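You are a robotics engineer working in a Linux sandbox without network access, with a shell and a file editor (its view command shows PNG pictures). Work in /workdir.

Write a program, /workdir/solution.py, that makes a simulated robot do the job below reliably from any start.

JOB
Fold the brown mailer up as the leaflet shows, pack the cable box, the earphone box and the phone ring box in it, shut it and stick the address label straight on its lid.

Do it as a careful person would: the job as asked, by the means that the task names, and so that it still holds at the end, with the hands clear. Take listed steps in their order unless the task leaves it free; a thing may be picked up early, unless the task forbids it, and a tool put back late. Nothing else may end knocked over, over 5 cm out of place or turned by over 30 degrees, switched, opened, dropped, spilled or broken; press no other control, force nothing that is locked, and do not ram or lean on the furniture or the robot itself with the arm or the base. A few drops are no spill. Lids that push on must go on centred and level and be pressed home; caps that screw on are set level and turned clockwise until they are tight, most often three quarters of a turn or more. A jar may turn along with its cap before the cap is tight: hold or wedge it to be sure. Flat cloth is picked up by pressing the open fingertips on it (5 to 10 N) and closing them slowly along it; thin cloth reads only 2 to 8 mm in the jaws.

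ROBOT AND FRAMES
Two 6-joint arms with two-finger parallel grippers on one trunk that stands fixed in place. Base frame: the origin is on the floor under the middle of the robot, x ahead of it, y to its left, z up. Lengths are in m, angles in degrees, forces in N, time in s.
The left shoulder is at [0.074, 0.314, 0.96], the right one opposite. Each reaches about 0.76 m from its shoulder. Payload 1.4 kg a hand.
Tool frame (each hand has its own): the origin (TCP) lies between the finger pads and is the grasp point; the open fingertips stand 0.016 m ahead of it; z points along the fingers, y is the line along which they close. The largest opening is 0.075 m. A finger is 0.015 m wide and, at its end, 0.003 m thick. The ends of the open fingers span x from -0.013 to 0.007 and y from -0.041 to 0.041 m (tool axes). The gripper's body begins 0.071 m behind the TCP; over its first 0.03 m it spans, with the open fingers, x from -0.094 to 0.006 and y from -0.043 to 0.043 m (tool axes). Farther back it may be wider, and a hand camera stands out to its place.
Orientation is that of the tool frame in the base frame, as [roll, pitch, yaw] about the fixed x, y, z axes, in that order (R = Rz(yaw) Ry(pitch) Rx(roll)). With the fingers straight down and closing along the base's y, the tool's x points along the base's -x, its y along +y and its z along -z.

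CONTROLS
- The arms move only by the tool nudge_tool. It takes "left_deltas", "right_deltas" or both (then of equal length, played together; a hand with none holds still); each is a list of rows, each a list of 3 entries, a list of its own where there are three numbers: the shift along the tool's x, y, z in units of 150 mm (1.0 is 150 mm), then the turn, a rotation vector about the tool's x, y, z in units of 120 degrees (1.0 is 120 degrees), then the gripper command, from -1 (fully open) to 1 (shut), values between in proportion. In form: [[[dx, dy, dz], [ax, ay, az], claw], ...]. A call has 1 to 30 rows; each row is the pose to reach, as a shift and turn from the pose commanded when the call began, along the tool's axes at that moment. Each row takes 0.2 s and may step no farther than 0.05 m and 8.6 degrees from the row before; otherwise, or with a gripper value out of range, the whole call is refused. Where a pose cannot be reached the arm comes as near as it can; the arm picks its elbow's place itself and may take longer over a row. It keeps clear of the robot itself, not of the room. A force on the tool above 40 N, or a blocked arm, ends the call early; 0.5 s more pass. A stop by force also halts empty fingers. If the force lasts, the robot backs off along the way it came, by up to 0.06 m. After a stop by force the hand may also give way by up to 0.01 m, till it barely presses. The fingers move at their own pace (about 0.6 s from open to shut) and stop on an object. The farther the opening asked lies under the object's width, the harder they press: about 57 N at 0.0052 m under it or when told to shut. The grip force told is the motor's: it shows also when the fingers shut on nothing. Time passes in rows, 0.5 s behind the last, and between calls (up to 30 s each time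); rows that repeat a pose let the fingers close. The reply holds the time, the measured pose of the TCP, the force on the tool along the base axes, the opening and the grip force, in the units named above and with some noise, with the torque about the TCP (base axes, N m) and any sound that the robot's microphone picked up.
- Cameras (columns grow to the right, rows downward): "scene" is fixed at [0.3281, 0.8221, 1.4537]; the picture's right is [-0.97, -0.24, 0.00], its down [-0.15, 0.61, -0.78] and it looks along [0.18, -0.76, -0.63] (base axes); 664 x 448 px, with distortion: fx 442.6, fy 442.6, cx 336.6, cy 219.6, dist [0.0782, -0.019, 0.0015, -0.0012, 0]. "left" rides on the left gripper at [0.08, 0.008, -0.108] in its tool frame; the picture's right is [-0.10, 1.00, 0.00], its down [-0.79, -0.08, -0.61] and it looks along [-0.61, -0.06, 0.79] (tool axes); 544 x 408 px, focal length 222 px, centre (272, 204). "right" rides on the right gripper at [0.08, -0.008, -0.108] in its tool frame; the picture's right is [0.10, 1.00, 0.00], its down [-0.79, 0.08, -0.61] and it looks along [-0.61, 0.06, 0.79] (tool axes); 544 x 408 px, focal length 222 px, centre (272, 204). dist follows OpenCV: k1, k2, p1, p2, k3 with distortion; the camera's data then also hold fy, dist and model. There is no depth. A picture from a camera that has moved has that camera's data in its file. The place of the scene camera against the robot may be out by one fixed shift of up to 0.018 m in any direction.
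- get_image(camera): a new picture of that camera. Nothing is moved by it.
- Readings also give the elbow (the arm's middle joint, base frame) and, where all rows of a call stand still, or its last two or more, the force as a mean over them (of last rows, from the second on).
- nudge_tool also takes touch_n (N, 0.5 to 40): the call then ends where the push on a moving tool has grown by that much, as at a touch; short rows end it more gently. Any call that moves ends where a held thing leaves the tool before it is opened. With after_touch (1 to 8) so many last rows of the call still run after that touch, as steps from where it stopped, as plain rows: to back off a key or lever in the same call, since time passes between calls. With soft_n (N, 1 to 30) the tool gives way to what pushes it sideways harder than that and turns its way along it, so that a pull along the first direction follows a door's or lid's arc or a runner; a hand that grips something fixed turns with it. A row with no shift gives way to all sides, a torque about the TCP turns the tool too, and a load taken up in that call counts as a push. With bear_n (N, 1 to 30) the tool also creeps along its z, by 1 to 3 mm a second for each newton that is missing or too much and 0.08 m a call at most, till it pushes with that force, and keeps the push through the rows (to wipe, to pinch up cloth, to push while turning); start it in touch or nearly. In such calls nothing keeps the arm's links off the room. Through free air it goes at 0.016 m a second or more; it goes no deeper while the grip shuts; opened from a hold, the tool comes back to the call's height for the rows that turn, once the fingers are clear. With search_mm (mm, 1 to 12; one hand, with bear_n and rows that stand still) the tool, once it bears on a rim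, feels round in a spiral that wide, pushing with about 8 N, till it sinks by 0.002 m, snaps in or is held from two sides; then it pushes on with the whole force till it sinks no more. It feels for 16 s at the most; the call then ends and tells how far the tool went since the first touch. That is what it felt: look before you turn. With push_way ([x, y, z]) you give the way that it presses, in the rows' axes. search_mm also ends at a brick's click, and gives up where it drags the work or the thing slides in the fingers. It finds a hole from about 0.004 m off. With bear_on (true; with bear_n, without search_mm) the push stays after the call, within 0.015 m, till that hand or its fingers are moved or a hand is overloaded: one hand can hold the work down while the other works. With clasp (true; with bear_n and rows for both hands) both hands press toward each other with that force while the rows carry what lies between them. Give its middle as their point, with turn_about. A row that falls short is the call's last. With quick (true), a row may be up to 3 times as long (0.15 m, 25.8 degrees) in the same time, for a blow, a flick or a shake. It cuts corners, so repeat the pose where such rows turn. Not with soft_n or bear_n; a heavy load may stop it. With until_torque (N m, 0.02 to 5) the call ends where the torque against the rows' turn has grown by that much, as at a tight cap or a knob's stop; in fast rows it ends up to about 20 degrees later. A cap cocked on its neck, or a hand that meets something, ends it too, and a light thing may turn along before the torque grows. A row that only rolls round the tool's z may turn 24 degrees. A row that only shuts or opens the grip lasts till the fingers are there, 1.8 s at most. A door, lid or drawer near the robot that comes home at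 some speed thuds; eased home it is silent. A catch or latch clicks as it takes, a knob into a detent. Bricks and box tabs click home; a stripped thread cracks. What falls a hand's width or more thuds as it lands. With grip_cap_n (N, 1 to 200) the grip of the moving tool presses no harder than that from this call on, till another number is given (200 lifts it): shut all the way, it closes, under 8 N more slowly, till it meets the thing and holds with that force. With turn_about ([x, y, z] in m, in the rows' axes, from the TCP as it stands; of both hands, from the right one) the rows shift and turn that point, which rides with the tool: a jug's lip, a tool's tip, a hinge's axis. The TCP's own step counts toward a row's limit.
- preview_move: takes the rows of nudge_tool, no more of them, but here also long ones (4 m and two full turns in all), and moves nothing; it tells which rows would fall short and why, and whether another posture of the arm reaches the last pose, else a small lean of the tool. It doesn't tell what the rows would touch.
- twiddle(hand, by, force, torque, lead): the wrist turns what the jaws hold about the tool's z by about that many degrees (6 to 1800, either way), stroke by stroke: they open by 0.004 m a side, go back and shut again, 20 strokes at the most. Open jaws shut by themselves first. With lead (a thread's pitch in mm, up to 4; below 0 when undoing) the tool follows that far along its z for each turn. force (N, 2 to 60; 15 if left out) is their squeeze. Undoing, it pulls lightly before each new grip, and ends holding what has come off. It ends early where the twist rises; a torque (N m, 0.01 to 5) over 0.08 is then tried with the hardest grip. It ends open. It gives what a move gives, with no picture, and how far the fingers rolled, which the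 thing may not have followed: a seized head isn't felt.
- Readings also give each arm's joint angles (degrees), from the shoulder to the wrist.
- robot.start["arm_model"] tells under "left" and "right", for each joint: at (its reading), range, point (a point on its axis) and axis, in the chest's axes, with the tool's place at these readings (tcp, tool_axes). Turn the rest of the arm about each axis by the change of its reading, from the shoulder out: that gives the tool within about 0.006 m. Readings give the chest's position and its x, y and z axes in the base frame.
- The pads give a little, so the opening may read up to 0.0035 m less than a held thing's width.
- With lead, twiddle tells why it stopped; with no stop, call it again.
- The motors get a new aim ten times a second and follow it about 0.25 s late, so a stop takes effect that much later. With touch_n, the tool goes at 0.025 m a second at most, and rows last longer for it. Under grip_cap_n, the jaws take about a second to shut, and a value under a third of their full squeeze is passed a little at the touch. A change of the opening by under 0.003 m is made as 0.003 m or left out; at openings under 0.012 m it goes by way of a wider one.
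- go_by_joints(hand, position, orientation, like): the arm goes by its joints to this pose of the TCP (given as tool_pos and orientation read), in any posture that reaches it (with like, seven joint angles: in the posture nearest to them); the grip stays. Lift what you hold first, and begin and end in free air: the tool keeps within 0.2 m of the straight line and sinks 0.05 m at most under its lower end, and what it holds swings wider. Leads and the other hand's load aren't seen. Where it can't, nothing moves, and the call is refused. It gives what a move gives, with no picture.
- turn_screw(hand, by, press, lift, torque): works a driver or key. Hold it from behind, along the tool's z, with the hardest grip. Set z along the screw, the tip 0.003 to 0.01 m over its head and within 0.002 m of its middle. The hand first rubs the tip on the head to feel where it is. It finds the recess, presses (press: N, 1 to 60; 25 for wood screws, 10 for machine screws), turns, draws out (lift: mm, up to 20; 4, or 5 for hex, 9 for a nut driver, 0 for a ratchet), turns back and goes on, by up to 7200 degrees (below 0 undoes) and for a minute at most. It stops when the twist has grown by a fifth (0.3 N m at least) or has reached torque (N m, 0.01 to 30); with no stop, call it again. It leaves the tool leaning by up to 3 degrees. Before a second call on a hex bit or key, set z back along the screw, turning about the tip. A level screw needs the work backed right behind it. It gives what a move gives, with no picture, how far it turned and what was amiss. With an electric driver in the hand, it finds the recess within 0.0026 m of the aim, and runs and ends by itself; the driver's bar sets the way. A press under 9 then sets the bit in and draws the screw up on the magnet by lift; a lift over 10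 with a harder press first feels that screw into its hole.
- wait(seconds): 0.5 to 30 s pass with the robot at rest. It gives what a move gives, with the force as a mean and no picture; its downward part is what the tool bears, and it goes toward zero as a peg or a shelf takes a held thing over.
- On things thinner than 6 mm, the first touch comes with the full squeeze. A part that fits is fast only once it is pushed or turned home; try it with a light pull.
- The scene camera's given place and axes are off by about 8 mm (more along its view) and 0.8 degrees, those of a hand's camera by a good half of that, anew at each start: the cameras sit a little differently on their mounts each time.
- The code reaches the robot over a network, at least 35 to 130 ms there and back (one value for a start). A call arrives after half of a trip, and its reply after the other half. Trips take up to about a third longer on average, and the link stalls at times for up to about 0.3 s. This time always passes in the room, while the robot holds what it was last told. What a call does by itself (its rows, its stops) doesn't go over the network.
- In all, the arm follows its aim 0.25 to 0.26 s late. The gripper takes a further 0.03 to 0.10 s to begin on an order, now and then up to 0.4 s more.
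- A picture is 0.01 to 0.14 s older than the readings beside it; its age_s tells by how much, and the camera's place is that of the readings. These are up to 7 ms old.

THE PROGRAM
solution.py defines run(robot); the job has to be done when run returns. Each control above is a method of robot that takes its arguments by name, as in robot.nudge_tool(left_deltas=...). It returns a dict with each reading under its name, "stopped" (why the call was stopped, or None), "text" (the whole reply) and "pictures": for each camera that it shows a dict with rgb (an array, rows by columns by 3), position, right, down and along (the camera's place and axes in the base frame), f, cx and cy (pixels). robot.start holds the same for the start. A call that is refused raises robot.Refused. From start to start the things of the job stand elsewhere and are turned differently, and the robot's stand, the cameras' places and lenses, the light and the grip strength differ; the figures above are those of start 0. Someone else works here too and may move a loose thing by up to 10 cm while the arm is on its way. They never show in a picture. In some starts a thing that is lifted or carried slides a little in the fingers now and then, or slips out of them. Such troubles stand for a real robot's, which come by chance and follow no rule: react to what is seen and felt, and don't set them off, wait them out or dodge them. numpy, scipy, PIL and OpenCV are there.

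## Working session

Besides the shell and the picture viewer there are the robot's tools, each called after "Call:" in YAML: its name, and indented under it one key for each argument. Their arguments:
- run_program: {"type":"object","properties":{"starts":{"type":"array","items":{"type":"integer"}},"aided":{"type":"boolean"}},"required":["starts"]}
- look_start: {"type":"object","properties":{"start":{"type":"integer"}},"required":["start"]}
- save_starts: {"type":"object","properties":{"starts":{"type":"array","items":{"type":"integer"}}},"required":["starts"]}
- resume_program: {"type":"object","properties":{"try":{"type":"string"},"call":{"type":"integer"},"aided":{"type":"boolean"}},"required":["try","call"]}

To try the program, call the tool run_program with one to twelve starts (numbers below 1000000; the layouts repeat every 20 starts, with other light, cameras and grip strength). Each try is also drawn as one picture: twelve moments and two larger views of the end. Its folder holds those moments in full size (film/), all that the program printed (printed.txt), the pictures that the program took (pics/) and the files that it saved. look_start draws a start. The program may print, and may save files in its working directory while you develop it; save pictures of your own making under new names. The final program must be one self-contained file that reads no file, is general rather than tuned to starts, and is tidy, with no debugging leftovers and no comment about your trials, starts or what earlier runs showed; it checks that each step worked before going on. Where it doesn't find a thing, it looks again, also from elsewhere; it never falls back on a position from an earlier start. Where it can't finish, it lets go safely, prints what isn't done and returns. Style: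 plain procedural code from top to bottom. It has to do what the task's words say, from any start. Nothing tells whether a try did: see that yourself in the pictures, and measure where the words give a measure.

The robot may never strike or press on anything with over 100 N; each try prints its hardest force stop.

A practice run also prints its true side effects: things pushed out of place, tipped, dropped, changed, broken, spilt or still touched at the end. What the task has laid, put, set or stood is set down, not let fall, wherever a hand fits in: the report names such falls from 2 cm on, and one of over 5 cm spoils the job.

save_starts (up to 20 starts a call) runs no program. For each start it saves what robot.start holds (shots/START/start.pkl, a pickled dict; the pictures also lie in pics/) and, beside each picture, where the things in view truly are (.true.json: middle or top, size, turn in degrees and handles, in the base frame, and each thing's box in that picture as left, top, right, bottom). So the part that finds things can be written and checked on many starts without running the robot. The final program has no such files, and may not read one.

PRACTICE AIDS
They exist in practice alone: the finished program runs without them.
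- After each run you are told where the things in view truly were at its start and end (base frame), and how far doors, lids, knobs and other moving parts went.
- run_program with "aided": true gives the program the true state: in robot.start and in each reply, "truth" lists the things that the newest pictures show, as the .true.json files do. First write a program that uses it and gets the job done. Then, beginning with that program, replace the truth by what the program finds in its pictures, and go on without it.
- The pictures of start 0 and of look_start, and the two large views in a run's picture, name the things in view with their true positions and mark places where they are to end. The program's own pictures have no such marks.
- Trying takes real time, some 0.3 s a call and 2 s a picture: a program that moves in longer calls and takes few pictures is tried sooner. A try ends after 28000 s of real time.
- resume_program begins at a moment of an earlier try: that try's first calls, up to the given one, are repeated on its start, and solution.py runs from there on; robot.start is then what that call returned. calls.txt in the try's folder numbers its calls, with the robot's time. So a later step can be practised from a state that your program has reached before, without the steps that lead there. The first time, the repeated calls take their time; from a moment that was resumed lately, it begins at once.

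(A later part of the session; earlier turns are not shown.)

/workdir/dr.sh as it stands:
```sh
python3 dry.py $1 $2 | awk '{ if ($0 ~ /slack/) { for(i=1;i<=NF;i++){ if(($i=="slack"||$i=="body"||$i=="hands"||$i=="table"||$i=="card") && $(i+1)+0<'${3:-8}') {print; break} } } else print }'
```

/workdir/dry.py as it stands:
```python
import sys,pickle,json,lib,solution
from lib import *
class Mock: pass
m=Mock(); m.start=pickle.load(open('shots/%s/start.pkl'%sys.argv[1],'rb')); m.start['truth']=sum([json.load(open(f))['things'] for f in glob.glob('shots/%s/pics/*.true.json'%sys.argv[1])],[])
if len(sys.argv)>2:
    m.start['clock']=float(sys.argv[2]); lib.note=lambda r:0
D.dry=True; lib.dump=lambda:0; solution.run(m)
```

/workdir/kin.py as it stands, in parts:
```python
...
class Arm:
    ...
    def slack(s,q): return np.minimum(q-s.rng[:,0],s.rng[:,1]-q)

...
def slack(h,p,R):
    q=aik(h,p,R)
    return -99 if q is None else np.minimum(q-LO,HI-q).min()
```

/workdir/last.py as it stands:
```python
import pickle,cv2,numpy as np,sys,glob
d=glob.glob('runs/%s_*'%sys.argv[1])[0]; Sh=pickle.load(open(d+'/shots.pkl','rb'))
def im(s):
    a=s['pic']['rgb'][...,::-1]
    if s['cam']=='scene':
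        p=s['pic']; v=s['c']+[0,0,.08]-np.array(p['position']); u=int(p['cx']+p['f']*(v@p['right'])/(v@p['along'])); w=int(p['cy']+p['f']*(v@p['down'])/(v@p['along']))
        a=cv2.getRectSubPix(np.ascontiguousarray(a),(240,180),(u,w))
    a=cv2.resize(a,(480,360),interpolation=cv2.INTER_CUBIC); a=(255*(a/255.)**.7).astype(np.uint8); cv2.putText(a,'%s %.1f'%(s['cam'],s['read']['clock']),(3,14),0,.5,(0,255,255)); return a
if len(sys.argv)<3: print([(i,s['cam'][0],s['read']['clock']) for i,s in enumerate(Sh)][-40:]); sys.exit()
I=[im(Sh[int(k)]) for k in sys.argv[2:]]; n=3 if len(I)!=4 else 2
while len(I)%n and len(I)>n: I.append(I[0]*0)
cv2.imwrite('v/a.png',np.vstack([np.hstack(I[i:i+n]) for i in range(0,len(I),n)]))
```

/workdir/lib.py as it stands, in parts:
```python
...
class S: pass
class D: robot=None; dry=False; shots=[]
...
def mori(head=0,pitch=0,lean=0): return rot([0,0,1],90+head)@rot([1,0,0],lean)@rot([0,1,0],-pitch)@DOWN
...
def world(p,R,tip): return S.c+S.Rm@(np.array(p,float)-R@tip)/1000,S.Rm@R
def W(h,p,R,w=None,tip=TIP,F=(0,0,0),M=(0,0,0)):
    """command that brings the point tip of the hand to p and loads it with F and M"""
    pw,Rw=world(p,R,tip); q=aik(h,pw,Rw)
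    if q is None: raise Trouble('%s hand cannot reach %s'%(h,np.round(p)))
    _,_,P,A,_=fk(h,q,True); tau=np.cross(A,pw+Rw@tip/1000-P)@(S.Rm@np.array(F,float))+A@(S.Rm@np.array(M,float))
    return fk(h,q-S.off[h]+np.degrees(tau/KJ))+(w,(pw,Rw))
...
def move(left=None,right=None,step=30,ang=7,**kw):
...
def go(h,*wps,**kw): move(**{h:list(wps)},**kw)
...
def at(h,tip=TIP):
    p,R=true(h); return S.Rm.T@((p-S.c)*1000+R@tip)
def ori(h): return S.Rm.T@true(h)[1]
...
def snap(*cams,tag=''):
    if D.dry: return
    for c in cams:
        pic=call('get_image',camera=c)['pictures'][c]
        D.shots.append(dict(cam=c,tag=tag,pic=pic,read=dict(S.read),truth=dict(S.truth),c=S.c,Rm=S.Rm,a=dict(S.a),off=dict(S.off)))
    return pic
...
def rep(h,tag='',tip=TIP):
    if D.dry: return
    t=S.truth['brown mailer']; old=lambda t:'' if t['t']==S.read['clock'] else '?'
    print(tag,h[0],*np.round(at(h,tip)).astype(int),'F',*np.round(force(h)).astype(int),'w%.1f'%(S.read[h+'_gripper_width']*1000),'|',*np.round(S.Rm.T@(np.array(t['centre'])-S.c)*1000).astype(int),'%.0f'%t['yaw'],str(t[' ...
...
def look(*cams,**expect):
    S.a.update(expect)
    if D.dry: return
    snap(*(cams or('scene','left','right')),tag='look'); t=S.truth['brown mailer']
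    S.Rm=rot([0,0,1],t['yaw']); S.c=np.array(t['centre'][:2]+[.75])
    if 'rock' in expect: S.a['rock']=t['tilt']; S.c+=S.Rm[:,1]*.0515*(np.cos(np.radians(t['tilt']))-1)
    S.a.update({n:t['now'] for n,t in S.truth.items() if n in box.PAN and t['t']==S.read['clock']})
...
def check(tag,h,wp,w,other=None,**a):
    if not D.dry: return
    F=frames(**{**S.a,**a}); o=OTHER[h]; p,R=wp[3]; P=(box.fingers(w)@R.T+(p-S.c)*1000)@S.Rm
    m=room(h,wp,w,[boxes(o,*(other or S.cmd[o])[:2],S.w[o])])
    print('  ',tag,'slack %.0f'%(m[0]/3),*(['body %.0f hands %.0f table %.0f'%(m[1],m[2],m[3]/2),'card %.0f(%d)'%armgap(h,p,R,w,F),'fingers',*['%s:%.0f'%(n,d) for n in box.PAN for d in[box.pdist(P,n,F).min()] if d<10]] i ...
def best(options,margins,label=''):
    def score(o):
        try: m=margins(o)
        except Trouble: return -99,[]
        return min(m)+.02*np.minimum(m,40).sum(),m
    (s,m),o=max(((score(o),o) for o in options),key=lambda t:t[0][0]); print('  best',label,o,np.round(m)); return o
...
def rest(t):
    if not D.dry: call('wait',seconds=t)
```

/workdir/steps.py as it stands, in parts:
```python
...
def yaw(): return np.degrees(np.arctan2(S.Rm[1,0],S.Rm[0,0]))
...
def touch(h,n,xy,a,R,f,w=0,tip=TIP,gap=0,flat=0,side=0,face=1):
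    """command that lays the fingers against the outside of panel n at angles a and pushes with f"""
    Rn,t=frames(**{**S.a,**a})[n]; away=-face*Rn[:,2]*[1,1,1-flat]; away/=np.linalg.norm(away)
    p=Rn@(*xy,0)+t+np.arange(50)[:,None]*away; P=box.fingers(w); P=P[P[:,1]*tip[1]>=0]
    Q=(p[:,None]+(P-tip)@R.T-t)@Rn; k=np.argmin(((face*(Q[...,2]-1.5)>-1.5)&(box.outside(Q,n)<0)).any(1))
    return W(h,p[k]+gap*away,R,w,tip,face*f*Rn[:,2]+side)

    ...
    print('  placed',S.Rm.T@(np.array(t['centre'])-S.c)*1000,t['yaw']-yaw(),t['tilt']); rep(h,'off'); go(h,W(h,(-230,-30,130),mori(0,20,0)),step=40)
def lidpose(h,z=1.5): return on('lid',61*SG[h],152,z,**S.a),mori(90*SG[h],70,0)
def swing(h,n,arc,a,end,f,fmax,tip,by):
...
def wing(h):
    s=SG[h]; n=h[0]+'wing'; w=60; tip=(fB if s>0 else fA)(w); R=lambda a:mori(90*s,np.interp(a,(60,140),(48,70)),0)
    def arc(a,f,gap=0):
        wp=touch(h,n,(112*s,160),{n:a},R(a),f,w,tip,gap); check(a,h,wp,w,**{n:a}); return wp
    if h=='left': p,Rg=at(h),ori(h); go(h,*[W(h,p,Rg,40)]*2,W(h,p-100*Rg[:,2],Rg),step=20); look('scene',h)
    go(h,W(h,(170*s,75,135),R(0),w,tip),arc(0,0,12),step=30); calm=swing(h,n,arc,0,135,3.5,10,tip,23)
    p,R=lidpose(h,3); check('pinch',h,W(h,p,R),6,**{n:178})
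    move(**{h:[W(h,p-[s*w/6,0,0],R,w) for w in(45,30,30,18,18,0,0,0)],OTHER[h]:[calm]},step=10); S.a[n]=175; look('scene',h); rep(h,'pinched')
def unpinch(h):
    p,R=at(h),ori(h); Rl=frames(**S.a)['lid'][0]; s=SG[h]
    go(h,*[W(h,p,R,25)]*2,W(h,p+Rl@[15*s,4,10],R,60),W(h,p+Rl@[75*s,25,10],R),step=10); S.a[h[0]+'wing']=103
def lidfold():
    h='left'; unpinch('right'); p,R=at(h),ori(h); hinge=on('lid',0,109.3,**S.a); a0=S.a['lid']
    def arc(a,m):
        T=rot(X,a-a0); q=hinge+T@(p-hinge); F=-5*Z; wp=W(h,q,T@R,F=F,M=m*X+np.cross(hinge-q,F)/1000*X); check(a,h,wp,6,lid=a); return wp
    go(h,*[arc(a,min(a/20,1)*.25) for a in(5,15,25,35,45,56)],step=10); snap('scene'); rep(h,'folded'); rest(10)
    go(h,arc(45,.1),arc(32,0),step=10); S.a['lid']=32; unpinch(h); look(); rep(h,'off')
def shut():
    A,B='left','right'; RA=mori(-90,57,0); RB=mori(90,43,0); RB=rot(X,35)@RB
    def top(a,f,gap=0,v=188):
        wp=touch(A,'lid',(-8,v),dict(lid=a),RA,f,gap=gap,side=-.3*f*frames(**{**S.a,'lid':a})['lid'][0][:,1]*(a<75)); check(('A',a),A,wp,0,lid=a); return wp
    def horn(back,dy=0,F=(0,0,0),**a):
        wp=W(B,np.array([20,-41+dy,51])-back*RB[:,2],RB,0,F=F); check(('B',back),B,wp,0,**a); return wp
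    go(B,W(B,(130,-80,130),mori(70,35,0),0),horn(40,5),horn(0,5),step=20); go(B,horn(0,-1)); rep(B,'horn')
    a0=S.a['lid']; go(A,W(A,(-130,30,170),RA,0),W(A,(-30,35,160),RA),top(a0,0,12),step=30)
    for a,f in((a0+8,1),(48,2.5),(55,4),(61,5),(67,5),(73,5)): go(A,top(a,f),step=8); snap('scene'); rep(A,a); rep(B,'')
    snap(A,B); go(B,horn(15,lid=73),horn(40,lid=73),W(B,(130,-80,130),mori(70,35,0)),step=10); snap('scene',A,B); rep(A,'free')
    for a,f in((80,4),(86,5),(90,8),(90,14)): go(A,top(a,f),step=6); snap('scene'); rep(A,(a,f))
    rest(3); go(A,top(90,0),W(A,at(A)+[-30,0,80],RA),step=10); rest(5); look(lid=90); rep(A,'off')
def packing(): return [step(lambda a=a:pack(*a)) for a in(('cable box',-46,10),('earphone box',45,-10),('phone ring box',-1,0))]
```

Call:
resume_program:
  try: "076_start10"
  call: 432
  aided: true

```text
start 10: the program ran to its end; ended at 715 s after 50 calls; force stops 0; side effects: none; picture: runs/077_start10/film.png
truly, at the start (base frame, m): brown mailer middle [0.42, -0.037, 0.751], turned -96.0 degrees; cable box middle [0.519, 0.364, 0.762], turned 41.0 degrees; brown mailer inside top [0.424, -0.037, 0.753], turned -96.0 degrees; earphone box middle [0.568, 0.303, 0.762], turned 33.0 degrees; phone ring box middle [0.616, 0.242, 0.762], turned 44.0 degrees; address label middle [0.511, -0.415, 0.825], turned -90.0 degrees; brown mailer right front ear middle [0.33, -0.135, 0.751], turned to -0.0 degrees (shut 90.0, open 0.0); brown mailer front wall middle [0.34, -0.028, 0.751], turned to 0.0 degrees (shut 90.0, open 0.0); brown mailer right outer wall middle [0.407, -0.153, 0.751], turned to -0.0 degrees (shut 90.0, open 0.0); brown mailer right wall top middle [0.404, -0.185, 0.751], turned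 to -0.0 degrees (shut 90.0, open 0.0); brown mailer right inner wall middle [0.4, -0.217, 0.751], turned to -0.0 degrees (shut 90.0, open 0.0); brown mailer left front ear middle [0.353, 0.079, 0.751], turned to -0.0 degrees (shut 90.0, open 0.0); brown mailer right back ear middle [0.487, -0.152, 0.751], turned to 0.0 degrees (shut 90.0, open 0.0); brown mailer back wall middle [0.5, -0.045, 0.751], turned to -0.0 degrees (shut 90.0, open 0.0); brown mailer left outer wall middle [0.433, 0.08, 0.751], turned to -0.0 degrees (shut 90.0, open 0.0); brown mailer left wall top middle [0.436, 0.112, 0.751], turned to -0.0 degrees (shut 90.0, open 0.0)
truly, at the end (base frame, m): brown mailer middle [0.328, 0.017, 0.751], turned -74.0 degrees; cable box middle [0.317, 0.064, 0.761], turned 15.0 degrees; brown mailer inside top [0.332, 0.018, 0.753], turned -74.0 degrees; earphone box middle [0.342, -0.026, 0.761], turned 17.0 degrees; phone ring box middle [0.328, 0.019, 0.761], turned 16.0 degrees; address label middle [0.511, -0.415, 0.825], turned -90.0 degrees; brown mailer lid middle [0.35, 0.024, 0.851], turned to 31.7 degrees (shut 90.0, open 0.0); brown mailer right lid wing middle [0.354, -0.051, 0.84], turned to 103.1 degrees (shut 90.0, open 0.0); brown mailer left lid wing middle [0.313, 0.088, 0.84], turned to 103.1 degrees (shut 90.0, open 0.0); brown mailer right wall top middle [0.352, -0.065, 0.81], turned to 82.3 degrees (shut 90.0, open 0.0); brown mailer tuck flap middle [0.304, 0.01, 0.879], turned to 90.3 degrees (shut 90.0, open 0.0); brown mailer left wall top middle [0.304, 0.099, 0.809], turned to 93.9 degrees (shut 90.0, open 0.0); brown mailer back wall middle [0.377, 0.031, 0.781], turned to 91.2 degrees (shut 90.0, open 0.0); brown mailer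 right outer wall middle [0.353, -0.068, 0.781], turned to 89.6 degrees (shut 90.0, open 0.0); brown mailer right inner wall middle [0.351, -0.061, 0.782], turned to 96.9 degrees (shut 90.0, open 0.0); brown mailer left inner wall middle [0.305, 0.095, 0.781], turned to 85.4 degrees (shut 90.0, open 0.0)
truly, parts that move: brown mailer right front ear turns from 90 (shut) to 0 (open) degrees: -0 at the start, -0 to -0 on the way, -0 at the end; brown mailer front wall turns from 90 (shut) to 0 (open) degrees: 0 at the start, 0 to 89.9 on the way, 89.8 at the end; brown mailer right outer wall turns from 90 (shut) to 0 (open) degrees: -0 at the start, -0 to 89.6 on the way, 89.6 at the end; brown mailer right wall top turns from 90 (shut) to 0 (open) degrees: -0 at the start, -0 to 82.3 on the way, 82.3 at the end; brown mailer right inner wall turns from 90 (shut) to 0 (open) degrees: -0 at the start, -0 to 96.9 on the way, 96.9 at the end; brown mailer left front ear turns from 90 (shut) to 0 (open) degrees: -0 at the start, -0 to -0 on the way, -0 at the end; brown mailer right back ear turns from 90 (shut) to 0 (open) degrees: 0 at the start, 0 to 89.5 on the way, 89.5 at the end; brown mailer back wall turns from 90 (shut) to 0 (open) degrees: -0 at the start, -0 to 91.3 on the way, 91.2 at the end
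resumed /workdir/st/10_651.00.pkl 651.0
== before lidfold call 433
folded l -59 14 79 F -1 -2 5 w4.8 | -2 2 3 -91 1 | bw=91 lid=55 lwing=172 rwing=103 tuck=95
off l -132 -1 104 F 1 -1 0 w59.9 | 0 0 1 -91 0 | bw=91 lid=30 lwing=104 rwing=103 tuck=95
== before shut call 443
horn r 16 -37 55 F -1 0 0 w0.0 | 0 0 1 -91 0 | bw=91 lid=30 lwing=104 rwing=103 tuck=95
37.8 l -10 9 123 F 0 0 1 w0.0 | -1 -1 1 -90 0 | bw=90 lid=35 lwing=103 rwing=103 tuck=95
 r 16 -37 55 F 0 0 0 w0.0 | -1 -1 1 -90 0 | bw=90 lid=35 lwing=103 rwing=103 tuck=95
48 l -10 5 120 F 0 2 3 w0.0 | -3 -4 1 -87 0 | bw=90 lid=36 lwing=103 rwing=103 tuck=95
 r 17 -39 54 F 0 -1 -1 w0.0 | -3 -4 1 -87 0 | bw=90 lid=36 lwing=103 rwing=103 tuck=95
55 l -10 4 114 F 0 2 3 w0.0 | -4 -5 1 -86 0 | bw=90 lid=38 lwing=103 rwing=103 tuck=94
 r 18 -40 51 F 1 0 1 w0.0 | -4 -5 1 -86 0 | bw=90 lid=38 lwing=103 rwing=103 tuck=94
61 l -10 4 112 F 0 3 7 w0.0 | -4 -5 1 -86 0 | bw=90 lid=38 lwing=103 rwing=103 tuck=94
 r 18 -40 51 F 1 -1 1 w0.0 | -4 -5 1 -86 0 | bw=90 lid=38 lwing=103 rwing=103 tuck=94
67 l -9 6 110 F -1 3 5 w0.0 | -4 -5 1 -86 0 | bw=90 lid=38 lwing=103 rwing=103 tuck=94
 r 18 -40 51 F 0 -1 1 w0.0 | -4 -5 1 -86 0 | bw=90 lid=38 lwing=103 rwing=103 tuck=94
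73 l -8 9 105 F -1 3 6 w0.0 | -4 -5 1 -86 0 | bw=90 lid=38 lwing=103 rwing=103 tuck=94
 r 18 -40 51 F 0 -1 0 w0.0 | -4 -5 1 -86 0 | bw=90 lid=38 lwing=103 rwing=103 tuck=94
free l -13 -10 91 F 0 1 2 w0.0 | 0 -31 1 -77 0 | bw=91 lid=41 lwing=103 rwing=103 tuck=90
(80, 4) l -12 -21 77 F 0 2 4 w0.0 | 6 -53 1 -75 0 | bw=91 lid=42 lwing=103 rwing=103 tuck=90
(86, 5) l -12 -18 74 F 0 2 3 w0.0 | 6 -53 1 -75 0 | bw=91 lid=42 lwing=103 rwing=103 tuck=90
(90, 8) l -17 -15 60 F -1 1 4 w0.0 | 7 -59 1 -74 0 | bw=91 lid=32 lwing=103 rwing=103 tuck=90
(90, 14) l -19 -16 58 F -1 1 11 w0.0 | 7 -59 1 -74 0 | bw=91 lid=32 lwing=103 rwing=103 tuck=90
off l -40 69 133 F 0 1 -1 w0.0 | 0 0 1 -74 0 | bw=91 lid=32 lwing=103 rwing=103 tuck=90
== before end call 479
```

```bash
cd /workdir && python3 last.py 077; python3 last.py 077 4 9 10 11 12 14
```

```text
[(0, 's', 658.2), (1, 's', 673.6), (2, 'l', 673.6), (3, 'r', 673.6), (4, 's', 684.0), (5, 's', 685.3), (6, 's', 686.6), (7, 's', 687.8), (8, 's', 688.7), (9, 's', 689.6), (10, 'l', 689.6), (11, 'r', 689.6), (12, 's', 693.8), (13, 'l', 693.8), (14, 'r', 693.8), (15, 's', 695.2), (16, 's', 696.3), (17, 's', 697.9), (18, 's', 699.8), (19, 's', 713.1), (20, 'l', 713.1), (21, 'r', 713.1), (22, 's', 714.6), (23, 'l', 714.6), (24, 'r', 714.6)]
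```

View /workdir/v/a.png

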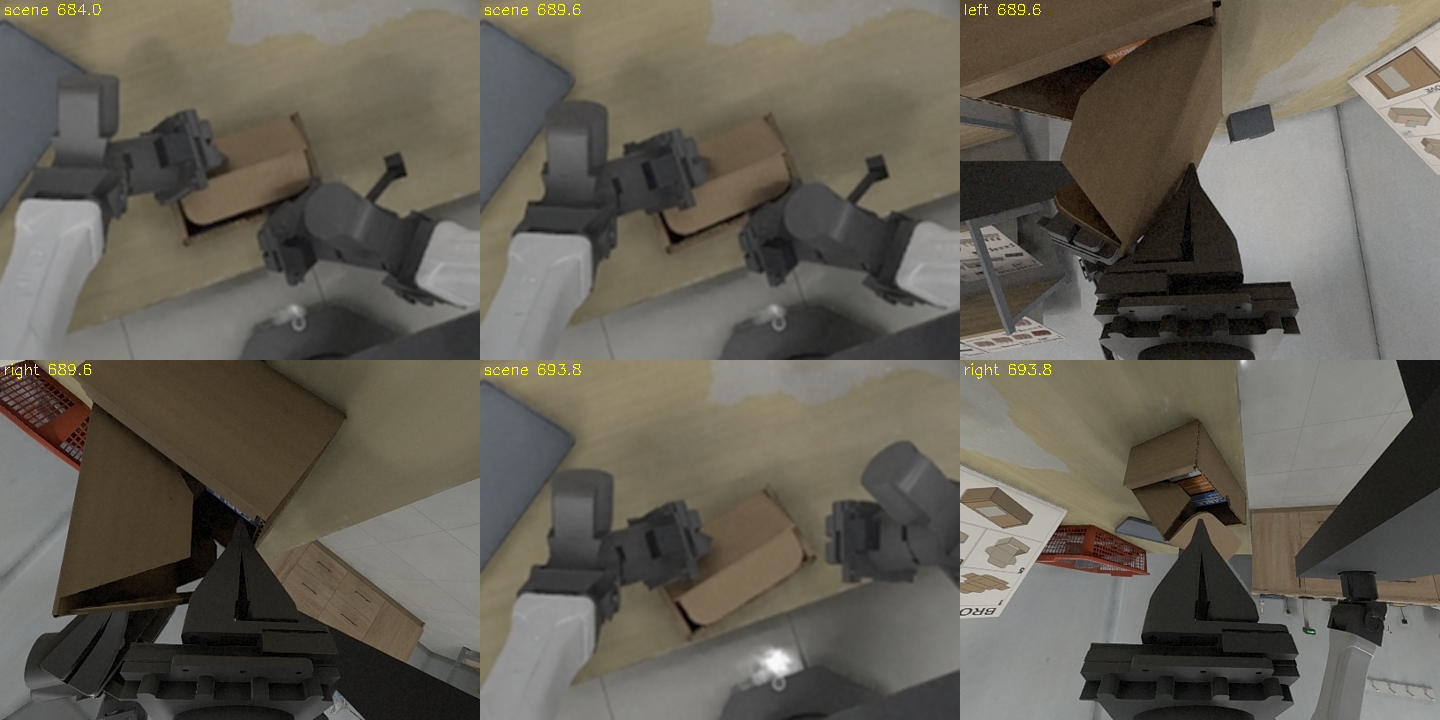

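```bash
cd /workdir && python3 - <<'E'
s=open('steps.py').read()
a=s.index("def lidfold("); b=s.index("def packing():")
s=s[:a]+'''def lidfold():
    h='left'; o='right'; unpinch(o); p,R=at(h),ori(h); hinge=on('lid',0,109.3,**S.a); a0=S.a['lid']; Ro=mori(50,62,0)
    def arc(a,f=0):
        T=rot(X,a-a0); q=hinge+T@(p-hinge); F=-.8*f*Y; M=min(a/20,1)*.25*X+(np.cross(hinge-q,-5*Z)*X+np.cross(on('tuck',0,240,**{**S.a,'lid':a,'tuck':112})-q,F))/1000
        wp=W(h,q,T@R,F=F-5*Z,M=M); check(a,h,wp,6,lid=a); return wp
    def push(a,t,f,gap=0):
        wp=touch(o,'tuck',(0,np.interp(a,(52,67),(246,234))),dict(lid=a,tuck=t),Ro,f,gap=gap); check((a,t),o,wp,0,lid=a,tuck=t); return wp
    go(o,W(o,(150,-100,130),mori(60,40,0),0),W(o,(20,-90,100),Ro),step=30)
    go(h,*[arc(a) for a in(5,15,25,35,44,51)],step=10); snap('scene'); rep(h,'folded'); go(o,push(51,92,0,10),step=12)
    for a,t,f in((51,100,2),(51,110,4),(52,120,6),(56,120,6),(60,120,6.5),(64,118,6.5),(68,114,6.5)):
        move(left=[arc(a,f)],right=[push(a,t,f)],step=6); snap('scene'); rep(o,(a,t))
    move(left=[arc(68)],right=[push(68,100,0,12)],step=6); S.a.update(lid=68,tuck=102); look('scene',o); rep(h,'in')
def shut():
    h='right'; o='left'; R=mori(60,45,0)
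    def top(a,f,gap=0,v=190):
        wp=touch(h,'lid',(5,v),dict(lid=a),R,f,gap=gap); check(a,h,wp,0,lid=a); return wp
    a0=S.a['lid']; go(h,W(h,(15,-70,125),mori(55,55,0)),top(a0,0,20),top(a0,3.5),step=12); snap('scene'); rep(h,'on')
    p,Ro=at(o),ori(o); go(o,*[W(o,p,Ro,14)]*2,W(o,p-30*Ro[:,2],Ro),W(o,p-70*Ro[:,2]+20*Z,Ro),step=8); snap('scene',o); rep(h,'free')
    for a,f in((74,4),(80,4.5),(86,5),(90,7),(90,14)): go(h,top(a,f),step=6); snap('scene'); rep(h,(a,f))
    rest(3); go(h,top(90,0),W(h,at(h)+[30,0,80],R),step=10); rest(5); look(lid=90); rep(h,'off')
'''+s[b:]
s=s.replace("def lidpose(h,z=1.5): return on('lid',61*SG[h],152,z,**S.a),mori(90*SG[h],70,0)","def lidpose(h,z=1.5,v=152): return on('lid',61*SG[h],v,z,**S.a),mori(90*SG[h],70+(v-152)/2,0)")
s=s.replace("R=lambda a:mori(90*s,np.interp(a,(60,140),(48,70)),0)\n    def arc(a,f,gap=0):\n        wp=touch(h,n,(112*s,160)","R=lambda a:mori(90*s,np.interp(a,(40,120),(52,76)),0)\n    def arc(a,f,gap=0):\n        wp=touch(h,n,(112*s,158)")
s=s.replace("p,R=lidpose(h,3); check('pinch'","p,R=lidpose(h,3,164 if h=='left' else 152); check('pinch'")
open('steps.py','w').write(s)
E
c=$(grep "^412 " runs/076_start10/calls.txt | awk '{print $2}'); echo $c; sh dr.sh 10 $c 100 | cut -c1-120 | head -60
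```

```text
635.4
resumed /workdir/st/10_635.40.pkl 635.4
== wing left
   0 slack 36 body 283 hands 151 table 94 card 36(2) fingers
   23 slack 35 body 236 hands 147 table 93 card 37(2) fingers lwing:0
   46 slack 33 body 227 hands 145 table 88 card 41(2) fingers lwing:1
   69 slack 26 body 225 hands 130 table 71 card 47(2) fingers lwing:0
   92 slack 19 body 229 hands 111 table 54 card 44(2) fingers lwing:0
   115 slack 14 body 238 hands 104 table 38 card 37(2) fingers lwing:0
   135 slack 14 body 249 hands 96 table 35 card 28(2) fingers tuck:10 lwing:0
   pinch slack 14 body 245 hands 106 table 42 card 38(2) fingers lid:-0 lwing:-0
== lidfold
   5 slack 18 body 233 hands 124 table 41 card 38(2) fingers lid:-0 lwing:-0
   15 slack 19 body 196 hands 115 table 39 card 38(2) fingers lid:-0 lwing:-0
   25 slack 20 body 163 hands 108 table 37 card 38(2) fingers lid:-0 lwing:-0
   35 slack 20 body 134 hands 89 table 37 card 38(2) fingers lid:-0 lwing:-0
   44 slack 21 body 112 hands 87 table 36 card 36(2) fingers lid:-0 lwing:-0
   51 slack 21 body 98 hands 89 table 37 card 33(2) fingers lid:-0 lwing:-0
   (51, 92) slack 29 body 48 hands 62 table 61 card 29(2) fingers
   51 slack 19 body 96 hands 57 table 37 card 33(2) fingers lid:-0 lwing:-0
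   (51, 100) slack 31 body 63 hands 66 table 52 card 22(2) fingers tuck:1
   51 slack 17 body 93 hands 55 table 37 card 33(2) fingers lid:-0 lwing:-0
   (51, 110) slack 32 body 75 hands 57 table 48 card 22(2) fingers tuck:1
   52 slack 16 body 89 hands 49 table 37 card 32(2) fingers lid:-0 lwing:-0
   (52, 120) slack 33 body 92 hands 59 table 44 card 17(2) fingers tuck:1
   56 slack 16 body 77 hands 63 table 37 card 30(2) fingers lid:-0 lwing:-0
   (56, 120) slack 33 body 94 hands 62 table 41 card 16(2) fingers lid:9 tuck:0
   60 slack 12 body 62 hands 65 table 37 card 29(2) fingers lid:-0 lwing:-0
   (60, 120) slack 33 body 96 hands 64 table 38 card 16(2) fingers lid:6 tuck:0
   64 slack 6 body 49 hands 66 table 38 card 28(2) fingers lid:-0 lwing:-0
   (64, 118) slack 33 body 95 hands 65 table 35 card 15(2) fingers lid:4 tuck:0
   68 slack -1
   (68, 114) slack 32 body 92 hands 64 table 31 card 15(2) fingers fw:5 lid:4 tuck:0
   68 slack -3
   (68, 100) slack 28 body 48 hands 44 table 35 card 29(2) fingers
== shut
   68 slack 57 body 135 hands 76 table 118 card 42(2) fingers
   68 slack 52 body 105 hands 68 table 100 card 29(2) fingers lid:1
   74 slack 51 body 97 hands 112 table 91 card 30(2) fingers lid:0
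   80 slack 49 body 92 hands 112 table 83 card 32(2) fingers lid:1
   86 slack 48 body 90 hands 114 table 74 card 33(2) fingers lid:0
   90 slack 48 body 84 hands 116 table 68 card 34(2) fingers lid:0
   90 slack 46 body 63 hands 134 table 68 card 34(2) fingers lid:0
   90 slack 49 body 107 hands 100 table 68 card 34(2) fingers lid:0
== end
```

```bash
cd /workdir && cat > e4.py <<'E'
from steps import *
D.dry=True; S.off={h:np.zeros(6) for h in H}; S.a=dict(bw=90)
for c,yw in(((.385,.03),-90),((.385,-.05),-90),((.385,.10),-90),((.385,.03),-100),((.385,.03),-80),((.35,.03),-90),((.42,.03),-90)):
  S.c=np.array([*c,.75]); S.Rm=rot(Z,yw)
  for h in H:
   for pitch in(60,68,76):
    out=[]
    for a in(0,50,70):
        T=rot(X,a); p=on('lid',61*SG[h],164,3,bw=90,lid=a); pw,Rw=world(p,T@mori(90*SG[h],pitch,0),TIP); q=aik(h,pw,Rw); out.append('%s %3.0f'%(np.round(q[3:]).astype(int),slack(h,pw,Rw)))
    if h=='left' or (c[1]==.03 and yw==-90 and c[0]==.385): print(c,yw,h,pitch,*out)
E
python3 e4.py
```

```text
(0.385, 0.03) -90 left 60 [ 27  32 -69]  30 [-62  45 -74]  17 [-109   49  -81] -21
(0.385, 0.03) -90 left 68 [ 20  24 -68]  22 [-66  33 -75]  20 [-108   36  -82] -20
(0.385, 0.03) -90 left 76 [ 10  15 -65]  13 [-71  22 -74]  17 [-105   24  -81] -17
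(0.385, 0.03) -90 right 60 [ 14  35 -55]  33 [-65  56 -67]  22 [-104   62  -78] -16
(0.385, 0.03) -90 right 68 [  2  28 -50]  26 [-72  44 -67]  16 [-105   49  -78] -17
(0.385, 0.03) -90 right 76 [-17  21 -41]  19 [-79  33 -65]   9 [-106   36  -77] -18
(0.385, -0.05) -90 left 60 [ 11  37 -51]  35 [-65  59 -66]  23 [-101   66  -77] -13
(0.385, -0.05) -90 left 68 [ -3  29 -46]  27 [-72  47 -65]  16 [-103   53  -77] -15
(0.385, -0.05) -90 left 76 [-22  23 -36]  21 [-80  36 -63]   8 [-104   40  -76] -16
(0.385, 0.1) -90 left 60 [ 47  30 -89]  28 [-46  31 -89]  17 [-104   31  -89] -16
(0.385, 0.1) -90 left 68 [ 50  22 -96]  20 [-40  20 -96]  18 [-94  19 -94]  -6
(0.385, 0.1) -90 left 76 [  58   15 -107]  11 [ -20   10 -112]   6 [ -73    8 -105]   6
(0.385, 0.03) -100 left 60 [ 50  30 -87]  28 [-44  32 -87]  26 [-93  33 -88]  -5
(0.385, 0.03) -100 left 68 [ 51  22 -91]  20 [-40  21 -91]  19 [-87  21 -91]   1
(0.385, 0.03) -100 left 76 [  57   14 -100]  12 [ -29   12 -101]  10 [-76  11 -97]   9
(0.385, 0.03) -80 left 60 [  7  36 -52]  34 [-75  60 -65]  11 [-120   68  -76] -32
(0.385, 0.03) -80 left 68 [ -6  29 -48]  27 [-83  48 -65]   5 [-122   54  -77] -34
(0.385, 0.03) -80 left 76 [-25  21 -39]  19 [-92  36 -64]  -4 [-121   40  -76] -33
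(0.35, 0.03) -90 left 60 [ 22  32 -67]  30 [-69  47 -72]   9 [-123   53  -80] -35
(0.35, 0.03) -90 left 68 [ 14  24 -66]  22 [-75  35 -73]  12 [-120   38  -81] -32
(0.35, 0.03) -90 left 76 [  4  16 -63]  14 [-79  23 -73]   9 [-117   25  -81] -29
(0.42, 0.03) -90 left 60 [ 33  32 -70]  30 [-56  43 -76]  25 [-99  46 -82] -11
(0.42, 0.03) -90 left 68 [ 26  23 -70]  21 [-59  31 -76]  28 [-97  34 -82]  -9
(0.42, 0.03) -90 left 76 [ 17  15 -67]  13 [-63  21 -75]  19 [-95  22 -82]  -7
```

```bash
cd /workdir && cat > e4.py <<'E'
from steps import *
D.dry=True; S.off={h:np.zeros(6) for h in H}; S.a=dict(bw=90); h='left'
for c in((.385,.03),(.385,-.03),(.385,.08),(.40,.03),(.36,.03)):
  S.c=np.array([*c,.75])
  for pitch in(66,72,78):
   o=[]
   for yw in(-90,-95,-100,-105,-110,-115,-120):
    S.Rm=rot(Z,yw); out=[]
    for a in(0,35,70):
        T=rot(X,a); p=on('lid',61*SG[h],164,3,bw=90,lid=a); pw,Rw=world(p,T@mori(90*SG[h],pitch,0),TIP); out.append('%3.0f'%slack(h,pw,Rw))
    o.append('%d:%s'%(yw,''.join(out)))
   print(c,pitch,*o,sep=' | ')
E
python3 e4.py
```

```text
(0.385, 0.03) | 66 | -90: 24 29-20 | -95: 22 26-11 | -100: 22 22 -1 | -105: 17 15 14 | -110:  8  1  7 | -115: -5-14-17 | -120:-23-27-54
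(0.385, 0.03) | 72 | -90: 17 23-18 | -95: 16 18 -8 | -100: 16 15  6 | -105: 10  4  8 | -110: -1-15-20 | -115:-17-32-57 | -120:-99-46-29
(0.385, 0.03) | 78 | -90: 11 16-17 | -95: 10 11 -4 | -100: 10  8  6 | -105: -3-17-23 | -110:-15-41-37 | -115:-36-56-16 | -120:-99-58-17
(0.385, -0.03) | 66 | -90: 28 32-17 | -95: 25 34-12 | -100: 23 29 -5 | -105: 22 25  3 | -110: 22 21 13 | -115:  7 11 14 | -120:-99 -3  3
(0.385, -0.03) | 72 | -90: 22 32-17 | -95: 19 27-11 | -100: 17 21 -4 | -105: 16 17  6 | -110: 16 14 12 | -115: -2 -0  7 | -120:-99-19-28
(0.385, -0.03) | 78 | -90: 17 25-18 | -95: 14 19-11 | -100: 11 14 -2 | -105: 10 10 10 | -110: 10  6  5 | -115:-19-23-36 | -120:-99-45-32
(0.385, 0.08) | 66 | -90: 22 23-15 | -95: 21 20 -1 | -100: 11  6 12 | -105:  3 -9 -9 | -110: -5-23-44 | -115:-15-35-48 | -120:-29-45-29
(0.385, 0.08) | 72 | -90: 16 16 -9 | -95: 14 11 10 | -100:  2 -9 -9 | -105: -7-27-56 | -110:-15-42-34 | -115:-27-53-19 | -120:-99-60-12
(0.385, 0.08) | 78 | -90: 10  9  1 | -95:  2 -9 -7 | -100:-11-35-49 | -105:-21-52-19 | -110:-28-61 -9 | -115:-43-54-15 | -120:-99-49-22
(0.4, 0.03) | 66 | -90: 23 30-15 | -95: 22 25 -7 | -100: 22 22  4 | -105: 17 14 15 | -110:  4 -0  6 | -115:-12-15-19 | -120:-99-28-56
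(0.4, 0.03) | 72 | -90: 17 22-14 | -95: 16 18 -4 | -100: 16 15 10 | -105:  9  3  8 | -110: -6-16-22 | -115:-29-33-55 | -120:-99-47-28
(0.4, 0.03) | 78 | -90: 11 15-12 | -95: 10 11 -0 | -100: 10  8  6 | -105: -4-18-26 | -110:-22-42-36 | -115:-99-57-15 | -120:-99-58-21
(0.36, 0.03) | 66 | -90: 24 23-29 | -95: 23 26-20 | -100: 22 22 -8 | -105: 19 17  6 | -110:  9  3  9 | -115:  1-12-14 | -120:-10-26-51
(0.36, 0.03) | 72 | -90: 18 24-27 | -95: 16 19-16 | -100: 16 15 -2 | -105: 11  7  9 | -110:  0-13-16 | -115: -9-31-60 | -120:-21-44-30
(0.36, 0.03) | 78 | -90: 12 16-25 | -95: 10 12-12 | -100: 10  9  7 | -105: -1-14-18 | -110:-14-39-40 | -115:-23-55-17 | -120:-38-59-11
```

```bash
cd /workdir && python3 - <<'E'
s=open('steps.py').read()
s=s.replace("mori(90*SG[h],70+(v-152)/2,0)","mori(90*SG[h],65,0)")
s=s.replace("""    go(o,W(o,(150,-100,130),mori(60,40,0),0),W(o,(20,-90,100),Ro),step=30)
    go(h,*[arc(a) for a in(5,15,25,35,44,51)],step=10); snap('scene'); rep(h,'folded'); go(o,push(51,92,0,10),step=12)
""","""    def reach(y): S.Rm=rot(Z,y); return [slack(h,*wp[:2]) for wp in(arc(51,0,0),arc(67,0,0),arc(67,6.5,0))]
    y0=yaw(); y1=best(range(-122,-80,3),reach,'yaw'); path=[]
    for a in(5,15,25,35,44,51): S.Rm=rot(Z,y0+(y1-y0)*a/51); path.append(arc(a))
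    go(h,*path,step=10); look('scene'); rep(h,'folded'); go(o,W(o,(150,-100,130),mori(60,40,0),0),W(o,(20,-90,100),Ro),step=30); go(o,push(51,92,0,10),step=12)
""")
s=s.replace("""    def arc(a,f=0):
        T=rot(X,a-a0)""","""    def arc(a,f=0,c=1):
        T=rot(X,a-a0)""").replace("wp=W(h,q,T@R,F=F-5*Z,M=M); check(a,h,wp,6,lid=a); return wp","wp=W(h,q,T@R,F=F-5*Z,M=M); c and check(a,h,wp,6,lid=a); return wp")
s=s.replace("go(h,*path,step=10); look('scene'); rep(h,'folded')","go(h,*path,step=10); S.a['lid']=51; snap('scene'); rep(h,'folded')")
s=s.replace("(64,118,6.5),(68,114,6.5))","(64,118,6.5),(67,115,6.5))").replace("move(left=[arc(68)],right=[push(68,100,0,12)],step=6); S.a.update(lid=68,tuck=102)","move(left=[arc(67)],right=[push(67,100,0,12)],step=6); S.a.update(lid=67,tuck=102)")
open('steps.py','w').write(s)
E
sh dr.sh 10 635.4 20 | cut -c1-120 | head -60
```

```text
resumed /workdir/st/10_635.40.pkl 635.4
== wing left
   92 slack 19 body 229 hands 111 table 54 card 44(2) fingers lwing:0
   115 slack 14 body 238 hands 104 table 38 card 37(2) fingers lwing:0
   135 slack 14 body 249 hands 96 table 35 card 28(2) fingers tuck:10 lwing:0
== lidfold
  best yaw -101 [26. 17. 19.]
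   (52, 120) slack 35 body 69 hands 52 table 44 card 17(2) fingers tuck:1
   (56, 120) slack 35 body 70 hands 55 table 41 card 16(2) fingers lid:9 tuck:0
   (60, 120) slack 35 body 72 hands 58 table 38 card 16(2) fingers lid:6 tuck:0
   64 slack 19 body 84 hands 56 table 49 card 23(2) fingers lid:-0 tuck:5 lwing:0
   (64, 118) slack 35 body 71 hands 56 table 35 card 15(2) fingers lid:4 tuck:0
   67 slack 19 body 71 hands 55 table 49 card 22(2) fingers lid:-0 tuck:5 lwing:0
   (67, 115) slack 34 body 68 hands 54 table 33 card 15(2) fingers fw:7 lid:4 tuck:0
   67 slack 17 body 72 hands 52 table 49 card 22(2) fingers lid:-0 tuck:5 lwing:0
== shut
== end
```

Call:
resume_program:
  try: "076_start10"
  call: 412
  aided: true

```text
start 10: the program ran to its end; ended at 659 s after 28 calls; force stops 0; side effects: ob box lid is still touched; ob box left dust is still touched; picture: runs/078_start10/film.png
truly, at the start (base frame, m): brown mailer middle [0.42, -0.037, 0.751], turned -96.0 degrees; cable box middle [0.519, 0.364, 0.762], turned 41.0 degrees; brown mailer inside top [0.424, -0.037, 0.753], turned -96.0 degrees; earphone box middle [0.568, 0.303, 0.762], turned 33.0 degrees; phone ring box middle [0.616, 0.242, 0.762], turned 44.0 degrees; address label middle [0.511, -0.415, 0.825], turned -90.0 degrees; brown mailer right front ear middle [0.33, -0.135, 0.751], turned to -0.0 degrees (shut 90.0, open 0.0); brown mailer front wall middle [0.34, -0.028, 0.751], turned to 0.0 degrees (shut 90.0, open 0.0); brown mailer right outer wall middle [0.407, -0.153, 0.751], turned to -0.0 degrees (shut 90.0, open 0.0); brown mailer right wall top middle [0.404, -0.185, 0.751], turned to -0.0 degrees (shut 90.0, open 0.0); brown mailer right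 inner wall middle [0.4, -0.217, 0.751], turned to -0.0 degrees (shut 90.0, open 0.0); brown mailer left front ear middle [0.353, 0.079, 0.751], turned to -0.0 degrees (shut 90.0, open 0.0); brown mailer right back ear middle [0.487, -0.152, 0.751], turned to 0.0 degrees (shut 90.0, open 0.0); brown mailer back wall middle [0.5, -0.045, 0.751], turned to -0.0 degrees (shut 90.0, open 0.0); brown mailer left outer wall middle [0.433, 0.08, 0.751], turned to -0.0 degrees (shut 90.0, open 0.0); brown mailer left wall top middle [0.436, 0.112, 0.751], turned to -0.0 degrees (shut 90.0, open 0.0)
truly, at the end (base frame, m): address label middle [0.511, -0.415, 0.825], turned -90.0 degrees; brown mailer left lid wing middle [0.414, 0.079, 0.839], turned to 172.0 degrees (shut 90.0, open 0.0); brown mailer left wall top middle [0.411, 0.109, 0.809], turned to 94.0 degrees (shut 90.0, open 0.0); brown mailer left inner wall middle [0.41, 0.105, 0.781], turned to 85.3 degrees (shut 90.0, open 0.0); brown mailer left outer wall middle [0.412, 0.112, 0.781], turned to 89.5 degrees (shut 90.0, open 0.0); brown mailer lid middle [0.405, 0.024, 0.842], turned to 50.2 degrees (shut 90.0, open 0.0); brown mailer tuck flap middle [0.353, 0.034, 0.851], turned to 94.4 degrees (shut 90.0, open 0.0); brown mailer back wall middle [0.444, 0.015, 0.782], turned to 91.3 degrees (shut 90.0, open 0.0); brown mailer front wall middle [0.344, 0.035, 0.781], turned to 89.9 degrees (shut 90.0, open 0.0); brown mailer right lid wing middle [0.379, -0.045, 0.826], turned to 103.3 degrees (shut 90.0, open 0.0); brown mailer right wall top middle [0.378, -0.058, 0.812], turned to 82.3 degrees (shut 90.0, open 0.0); brown mailer right outer wall middle [0.377, -0.062, 0.783], turned to 89.6 degrees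 (shut 90.0, open 0.0); brown mailer right inner wall middle [0.379, -0.055, 0.784], turned to 96.9 degrees (shut 90.0, open 0.0); picking tray middle [0.568, 0.303, 0.757], turned 38.0 degrees; label feeder middle [0.555, -0.415, 0.787], turned -90.0 degrees; leaflet middle [0.848, -0.087, 0.883], turned -83.0 degrees
truly, parts that move: brown mailer right front ear turns from 90 (shut) to 0 (open) degrees: -0 at the start, -0 to -0 on the way, -0 at the end; brown mailer front wall turns from 90 (shut) to 0 (open) degrees: 0 at the start, 0 to 89.9 on the way, 89.9 at the end; brown mailer right outer wall turns from 90 (shut) to 0 (open) degrees: -0 at the start, -0 to 89.6 on the way, 89.6 at the end; brown mailer right wall top turns from 90 (shut) to 0 (open) degrees: -0 at the start, -0 to 82.3 on the way, 82.3 at the end; brown mailer right inner wall turns from 90 (shut) to 0 (open) degrees: -0 at the start, -0 to 96.9 on the way, 96.9 at the end; brown mailer left front ear turns from 90 (shut) to 0 (open) degrees: -0 at the start, -0 to -0 on the way, -0 at the end; brown mailer right back ear turns from 90 (shut) to 0 (open) degrees: 0 at the start, 0 to 89.5 on the way, 89.5 at the end; brown mailer back wall turns from 90 (shut) to 0 (open) degrees: -0 at the start, -0 to 91.3 on the way, 91.3 at the end
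resumed /workdir/st/10_635.40.pkl 635.4
== before wing left call 413
23 now 39 f 3.4 l -109 36 107 F -1 5 0 w59.9 | -2 6 3 -92 1 | bw=90 lwing=34 rwing=172 tuck=94
46 now 52 f 3.3 l -102 25 106 F -2 4 -1 w59.9 | -1 1 2 -92 1 | bw=90 lwing=53 rwing=172 tuck=94
69 now 79 f 3.1 l -88 12 106 F -1 0 0 w60.2 | -1 1 2 -92 1 | bw=91 lwing=80 rwing=172 tuck=94
92 now 103 f 2.9 l -74 14 110 F -3 2 -1 w60.2 | -1 2 2 -92 1 | bw=91 lwing=101 rwing=172 tuck=94
115 now 126 f 2.5 l -62 21 109 F -2 0 -1 w60.2 | -2 2 2 -92 1 | bw=91 lwing=121 rwing=172 tuck=94
135 now 146 f 2.3 l -53 28 109 F -2 -1 0 w60.2 | -2 2 2 -93 1 | bw=91 lwing=138 rwing=172 tuck=94
pinched l -59 47 109 F 0 -1 -1 w4.5 | 0 0 3 -92 1 | bw=91 lwing=172 rwing=172 tuck=94
== before lidfold call 433
  best yaw -104 [21. 22. 17.]
folded l -59 9 84 F 1 -1 5 w4.5 | 3 0 2 -101 1 | bw=91 lid=50 lwing=172 rwing=103 tuck=94
  !! ['right'] {'slack': 23, 'body': -7, 'hands': 79}
TROUBLE right hand would fall short: row 12, 13 (row 12: the arm would meet the robot's body; short by 0.02 m and 4.0 degrees; another posture of the arm reaches the last pose)
```

```bash
cd /workdir && python3 - <<'E'
s=open('steps.py').read()
s=s.replace("Ro=mori(50,62,0)","Ro=mori(58,62,0)").replace("W(o,(150,-100,130),mori(60,40,0),0),W(o,(20,-90,100),Ro)","W(o,(150,-70,130),mori(70,40,0),0),W(o,(35,-72,100),Ro)")
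s=s.replace("y0=yaw(); y1=best(","y0=yaw(); c0=S.c; c1=S.c=np.array([.40,c0[1],.75]); y1=best(").replace("S.Rm=rot(Z,y0+(y1-y0)*a/51); path","S.Rm=rot(Z,y0+(y1-y0)*a/51); S.c=c0+(c1-c0)*a/51; path")
s=s.replace("h='right'; o='left'; R=mori(60,45,0)","h='right'; o='left'; R=mori(70,45,0)").replace("W(h,(15,-70,125),mori(55,55,0))","W(h,(20,-60,125),mori(65,55,0))")
open('steps.py','w').write(s)
E
c=$(grep "^433 " runs/078_start10/calls.txt | awk '{print $2}'); echo $c; sh dr.sh 10 $c 50 | cut -c1-120 | head -60
```

```text
652.0
resumed /workdir/st/10_652.00.pkl 652.0
== lidfold
  best yaw -101 [25. 16. 19.]
   5 slack 29 body 236 hands 187 table 66 card 30(2) fingers lid:-1 tuck:4 lwing:-1
   15 slack 29 body 214 hands 186 table 63 card 30(2) fingers lid:-1 tuck:4 lwing:-1
   25 slack 29 body 183 hands 188 table 60 card 30(2) fingers lid:-1 tuck:4 lwing:-1
   35 slack 28 body 158 hands 192 table 57 card 30(2) fingers lid:-1 tuck:4 lwing:-1
   44 slack 27 body 138 hands 196 table 54 card 30(2) fingers lid:-1 tuck:4 lwing:-1
   51 slack 25 body 125 hands 201 table 52 card 30(2) fingers lid:-1 tuck:4 lwing:-1
   (51, 92) slack 33 body 50 hands 52 table 60 card 27(2) fingers
   51 slack 24 body 123 hands 48 table 52 card 30(2) fingers lid:-1 tuck:4 lwing:-1
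   (51, 100) slack 34 body 65 hands 53 table 50 card 19(2) fingers tuck:0
   51 slack 23 body 121 hands 52 table 52 card 30(2) fingers lid:-1 tuck:4 lwing:-1
   (51, 110) slack 34 body 78 hands 54 table 47 card 17(2) fingers tuck:0
   52 slack 21 body 117 hands 43 table 52 card 29(2) fingers lid:-1 tuck:4 lwing:-1
   (52, 120) slack 36 body 94 hands 54 table 43 card 12(2) fingers tuck:0
   56 slack 20 body 106 hands 59 table 51 card 26(2) fingers lid:-1 tuck:4 lwing:-1
   (56, 120) slack 35 body 94 hands 57 table 40 card 12(2) fingers lid:8 tuck:1
   60 slack 20 body 97 hands 58 table 50 card 23(2) fingers lid:-1 tuck:4 lwing:-1
   (60, 120) slack 35 body 98 hands 59 table 37 card 9(2) fingers lid:4 tuck:0
   64 slack 19 body 83 hands 62 table 48 card 22(2) fingers lid:-1 tuck:4 lwing:-1
   (64, 118) slack 35 body 96 hands 59 table 34 card 8(2) fingers fw:8 lid:3 tuck:0
   67 slack 19 body 68 hands 61 table 48 card 21(2) fingers lid:-1 tuck:4 low:10 lwt:10 lwing:-1
   (67, 115) slack 35 body 94 hands 59 table 31 card 8(2) fingers fw:5 lid:2 tuck:0
   67 slack 16 body 70 hands 54 table 48 card 21(2) fingers lid:-1 tuck:4 low:10 lwt:10 lwing:-1
   (67, 100) slack 32 body 50 hands 42 table 35 card 24(2) fingers
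== shut
   67 slack 58 body 140 hands 74 table 117 card 43(2) fingers
   67 slack 54 body 111 hands 64 table 99 card 28(2) fingers lid:0
   74 slack 53 body 103 hands 103 table 90 card 30(2) fingers lid:0
   80 slack 52 body 99 hands 106 table 82 card 32(2) fingers lid:1
   86 slack 51 body 97 hands 109 table 72 card 33(2) fingers lid:0
   90 slack 50 body 91 hands 112 table 67 card 33(2) fingers lid:0
   90 slack 48 body 70 hands 132 table 67 card 33(2) fingers lid:0
   90 slack 51 body 113 hands 92 table 67 card 33(2) fingers lid:0
== end
```

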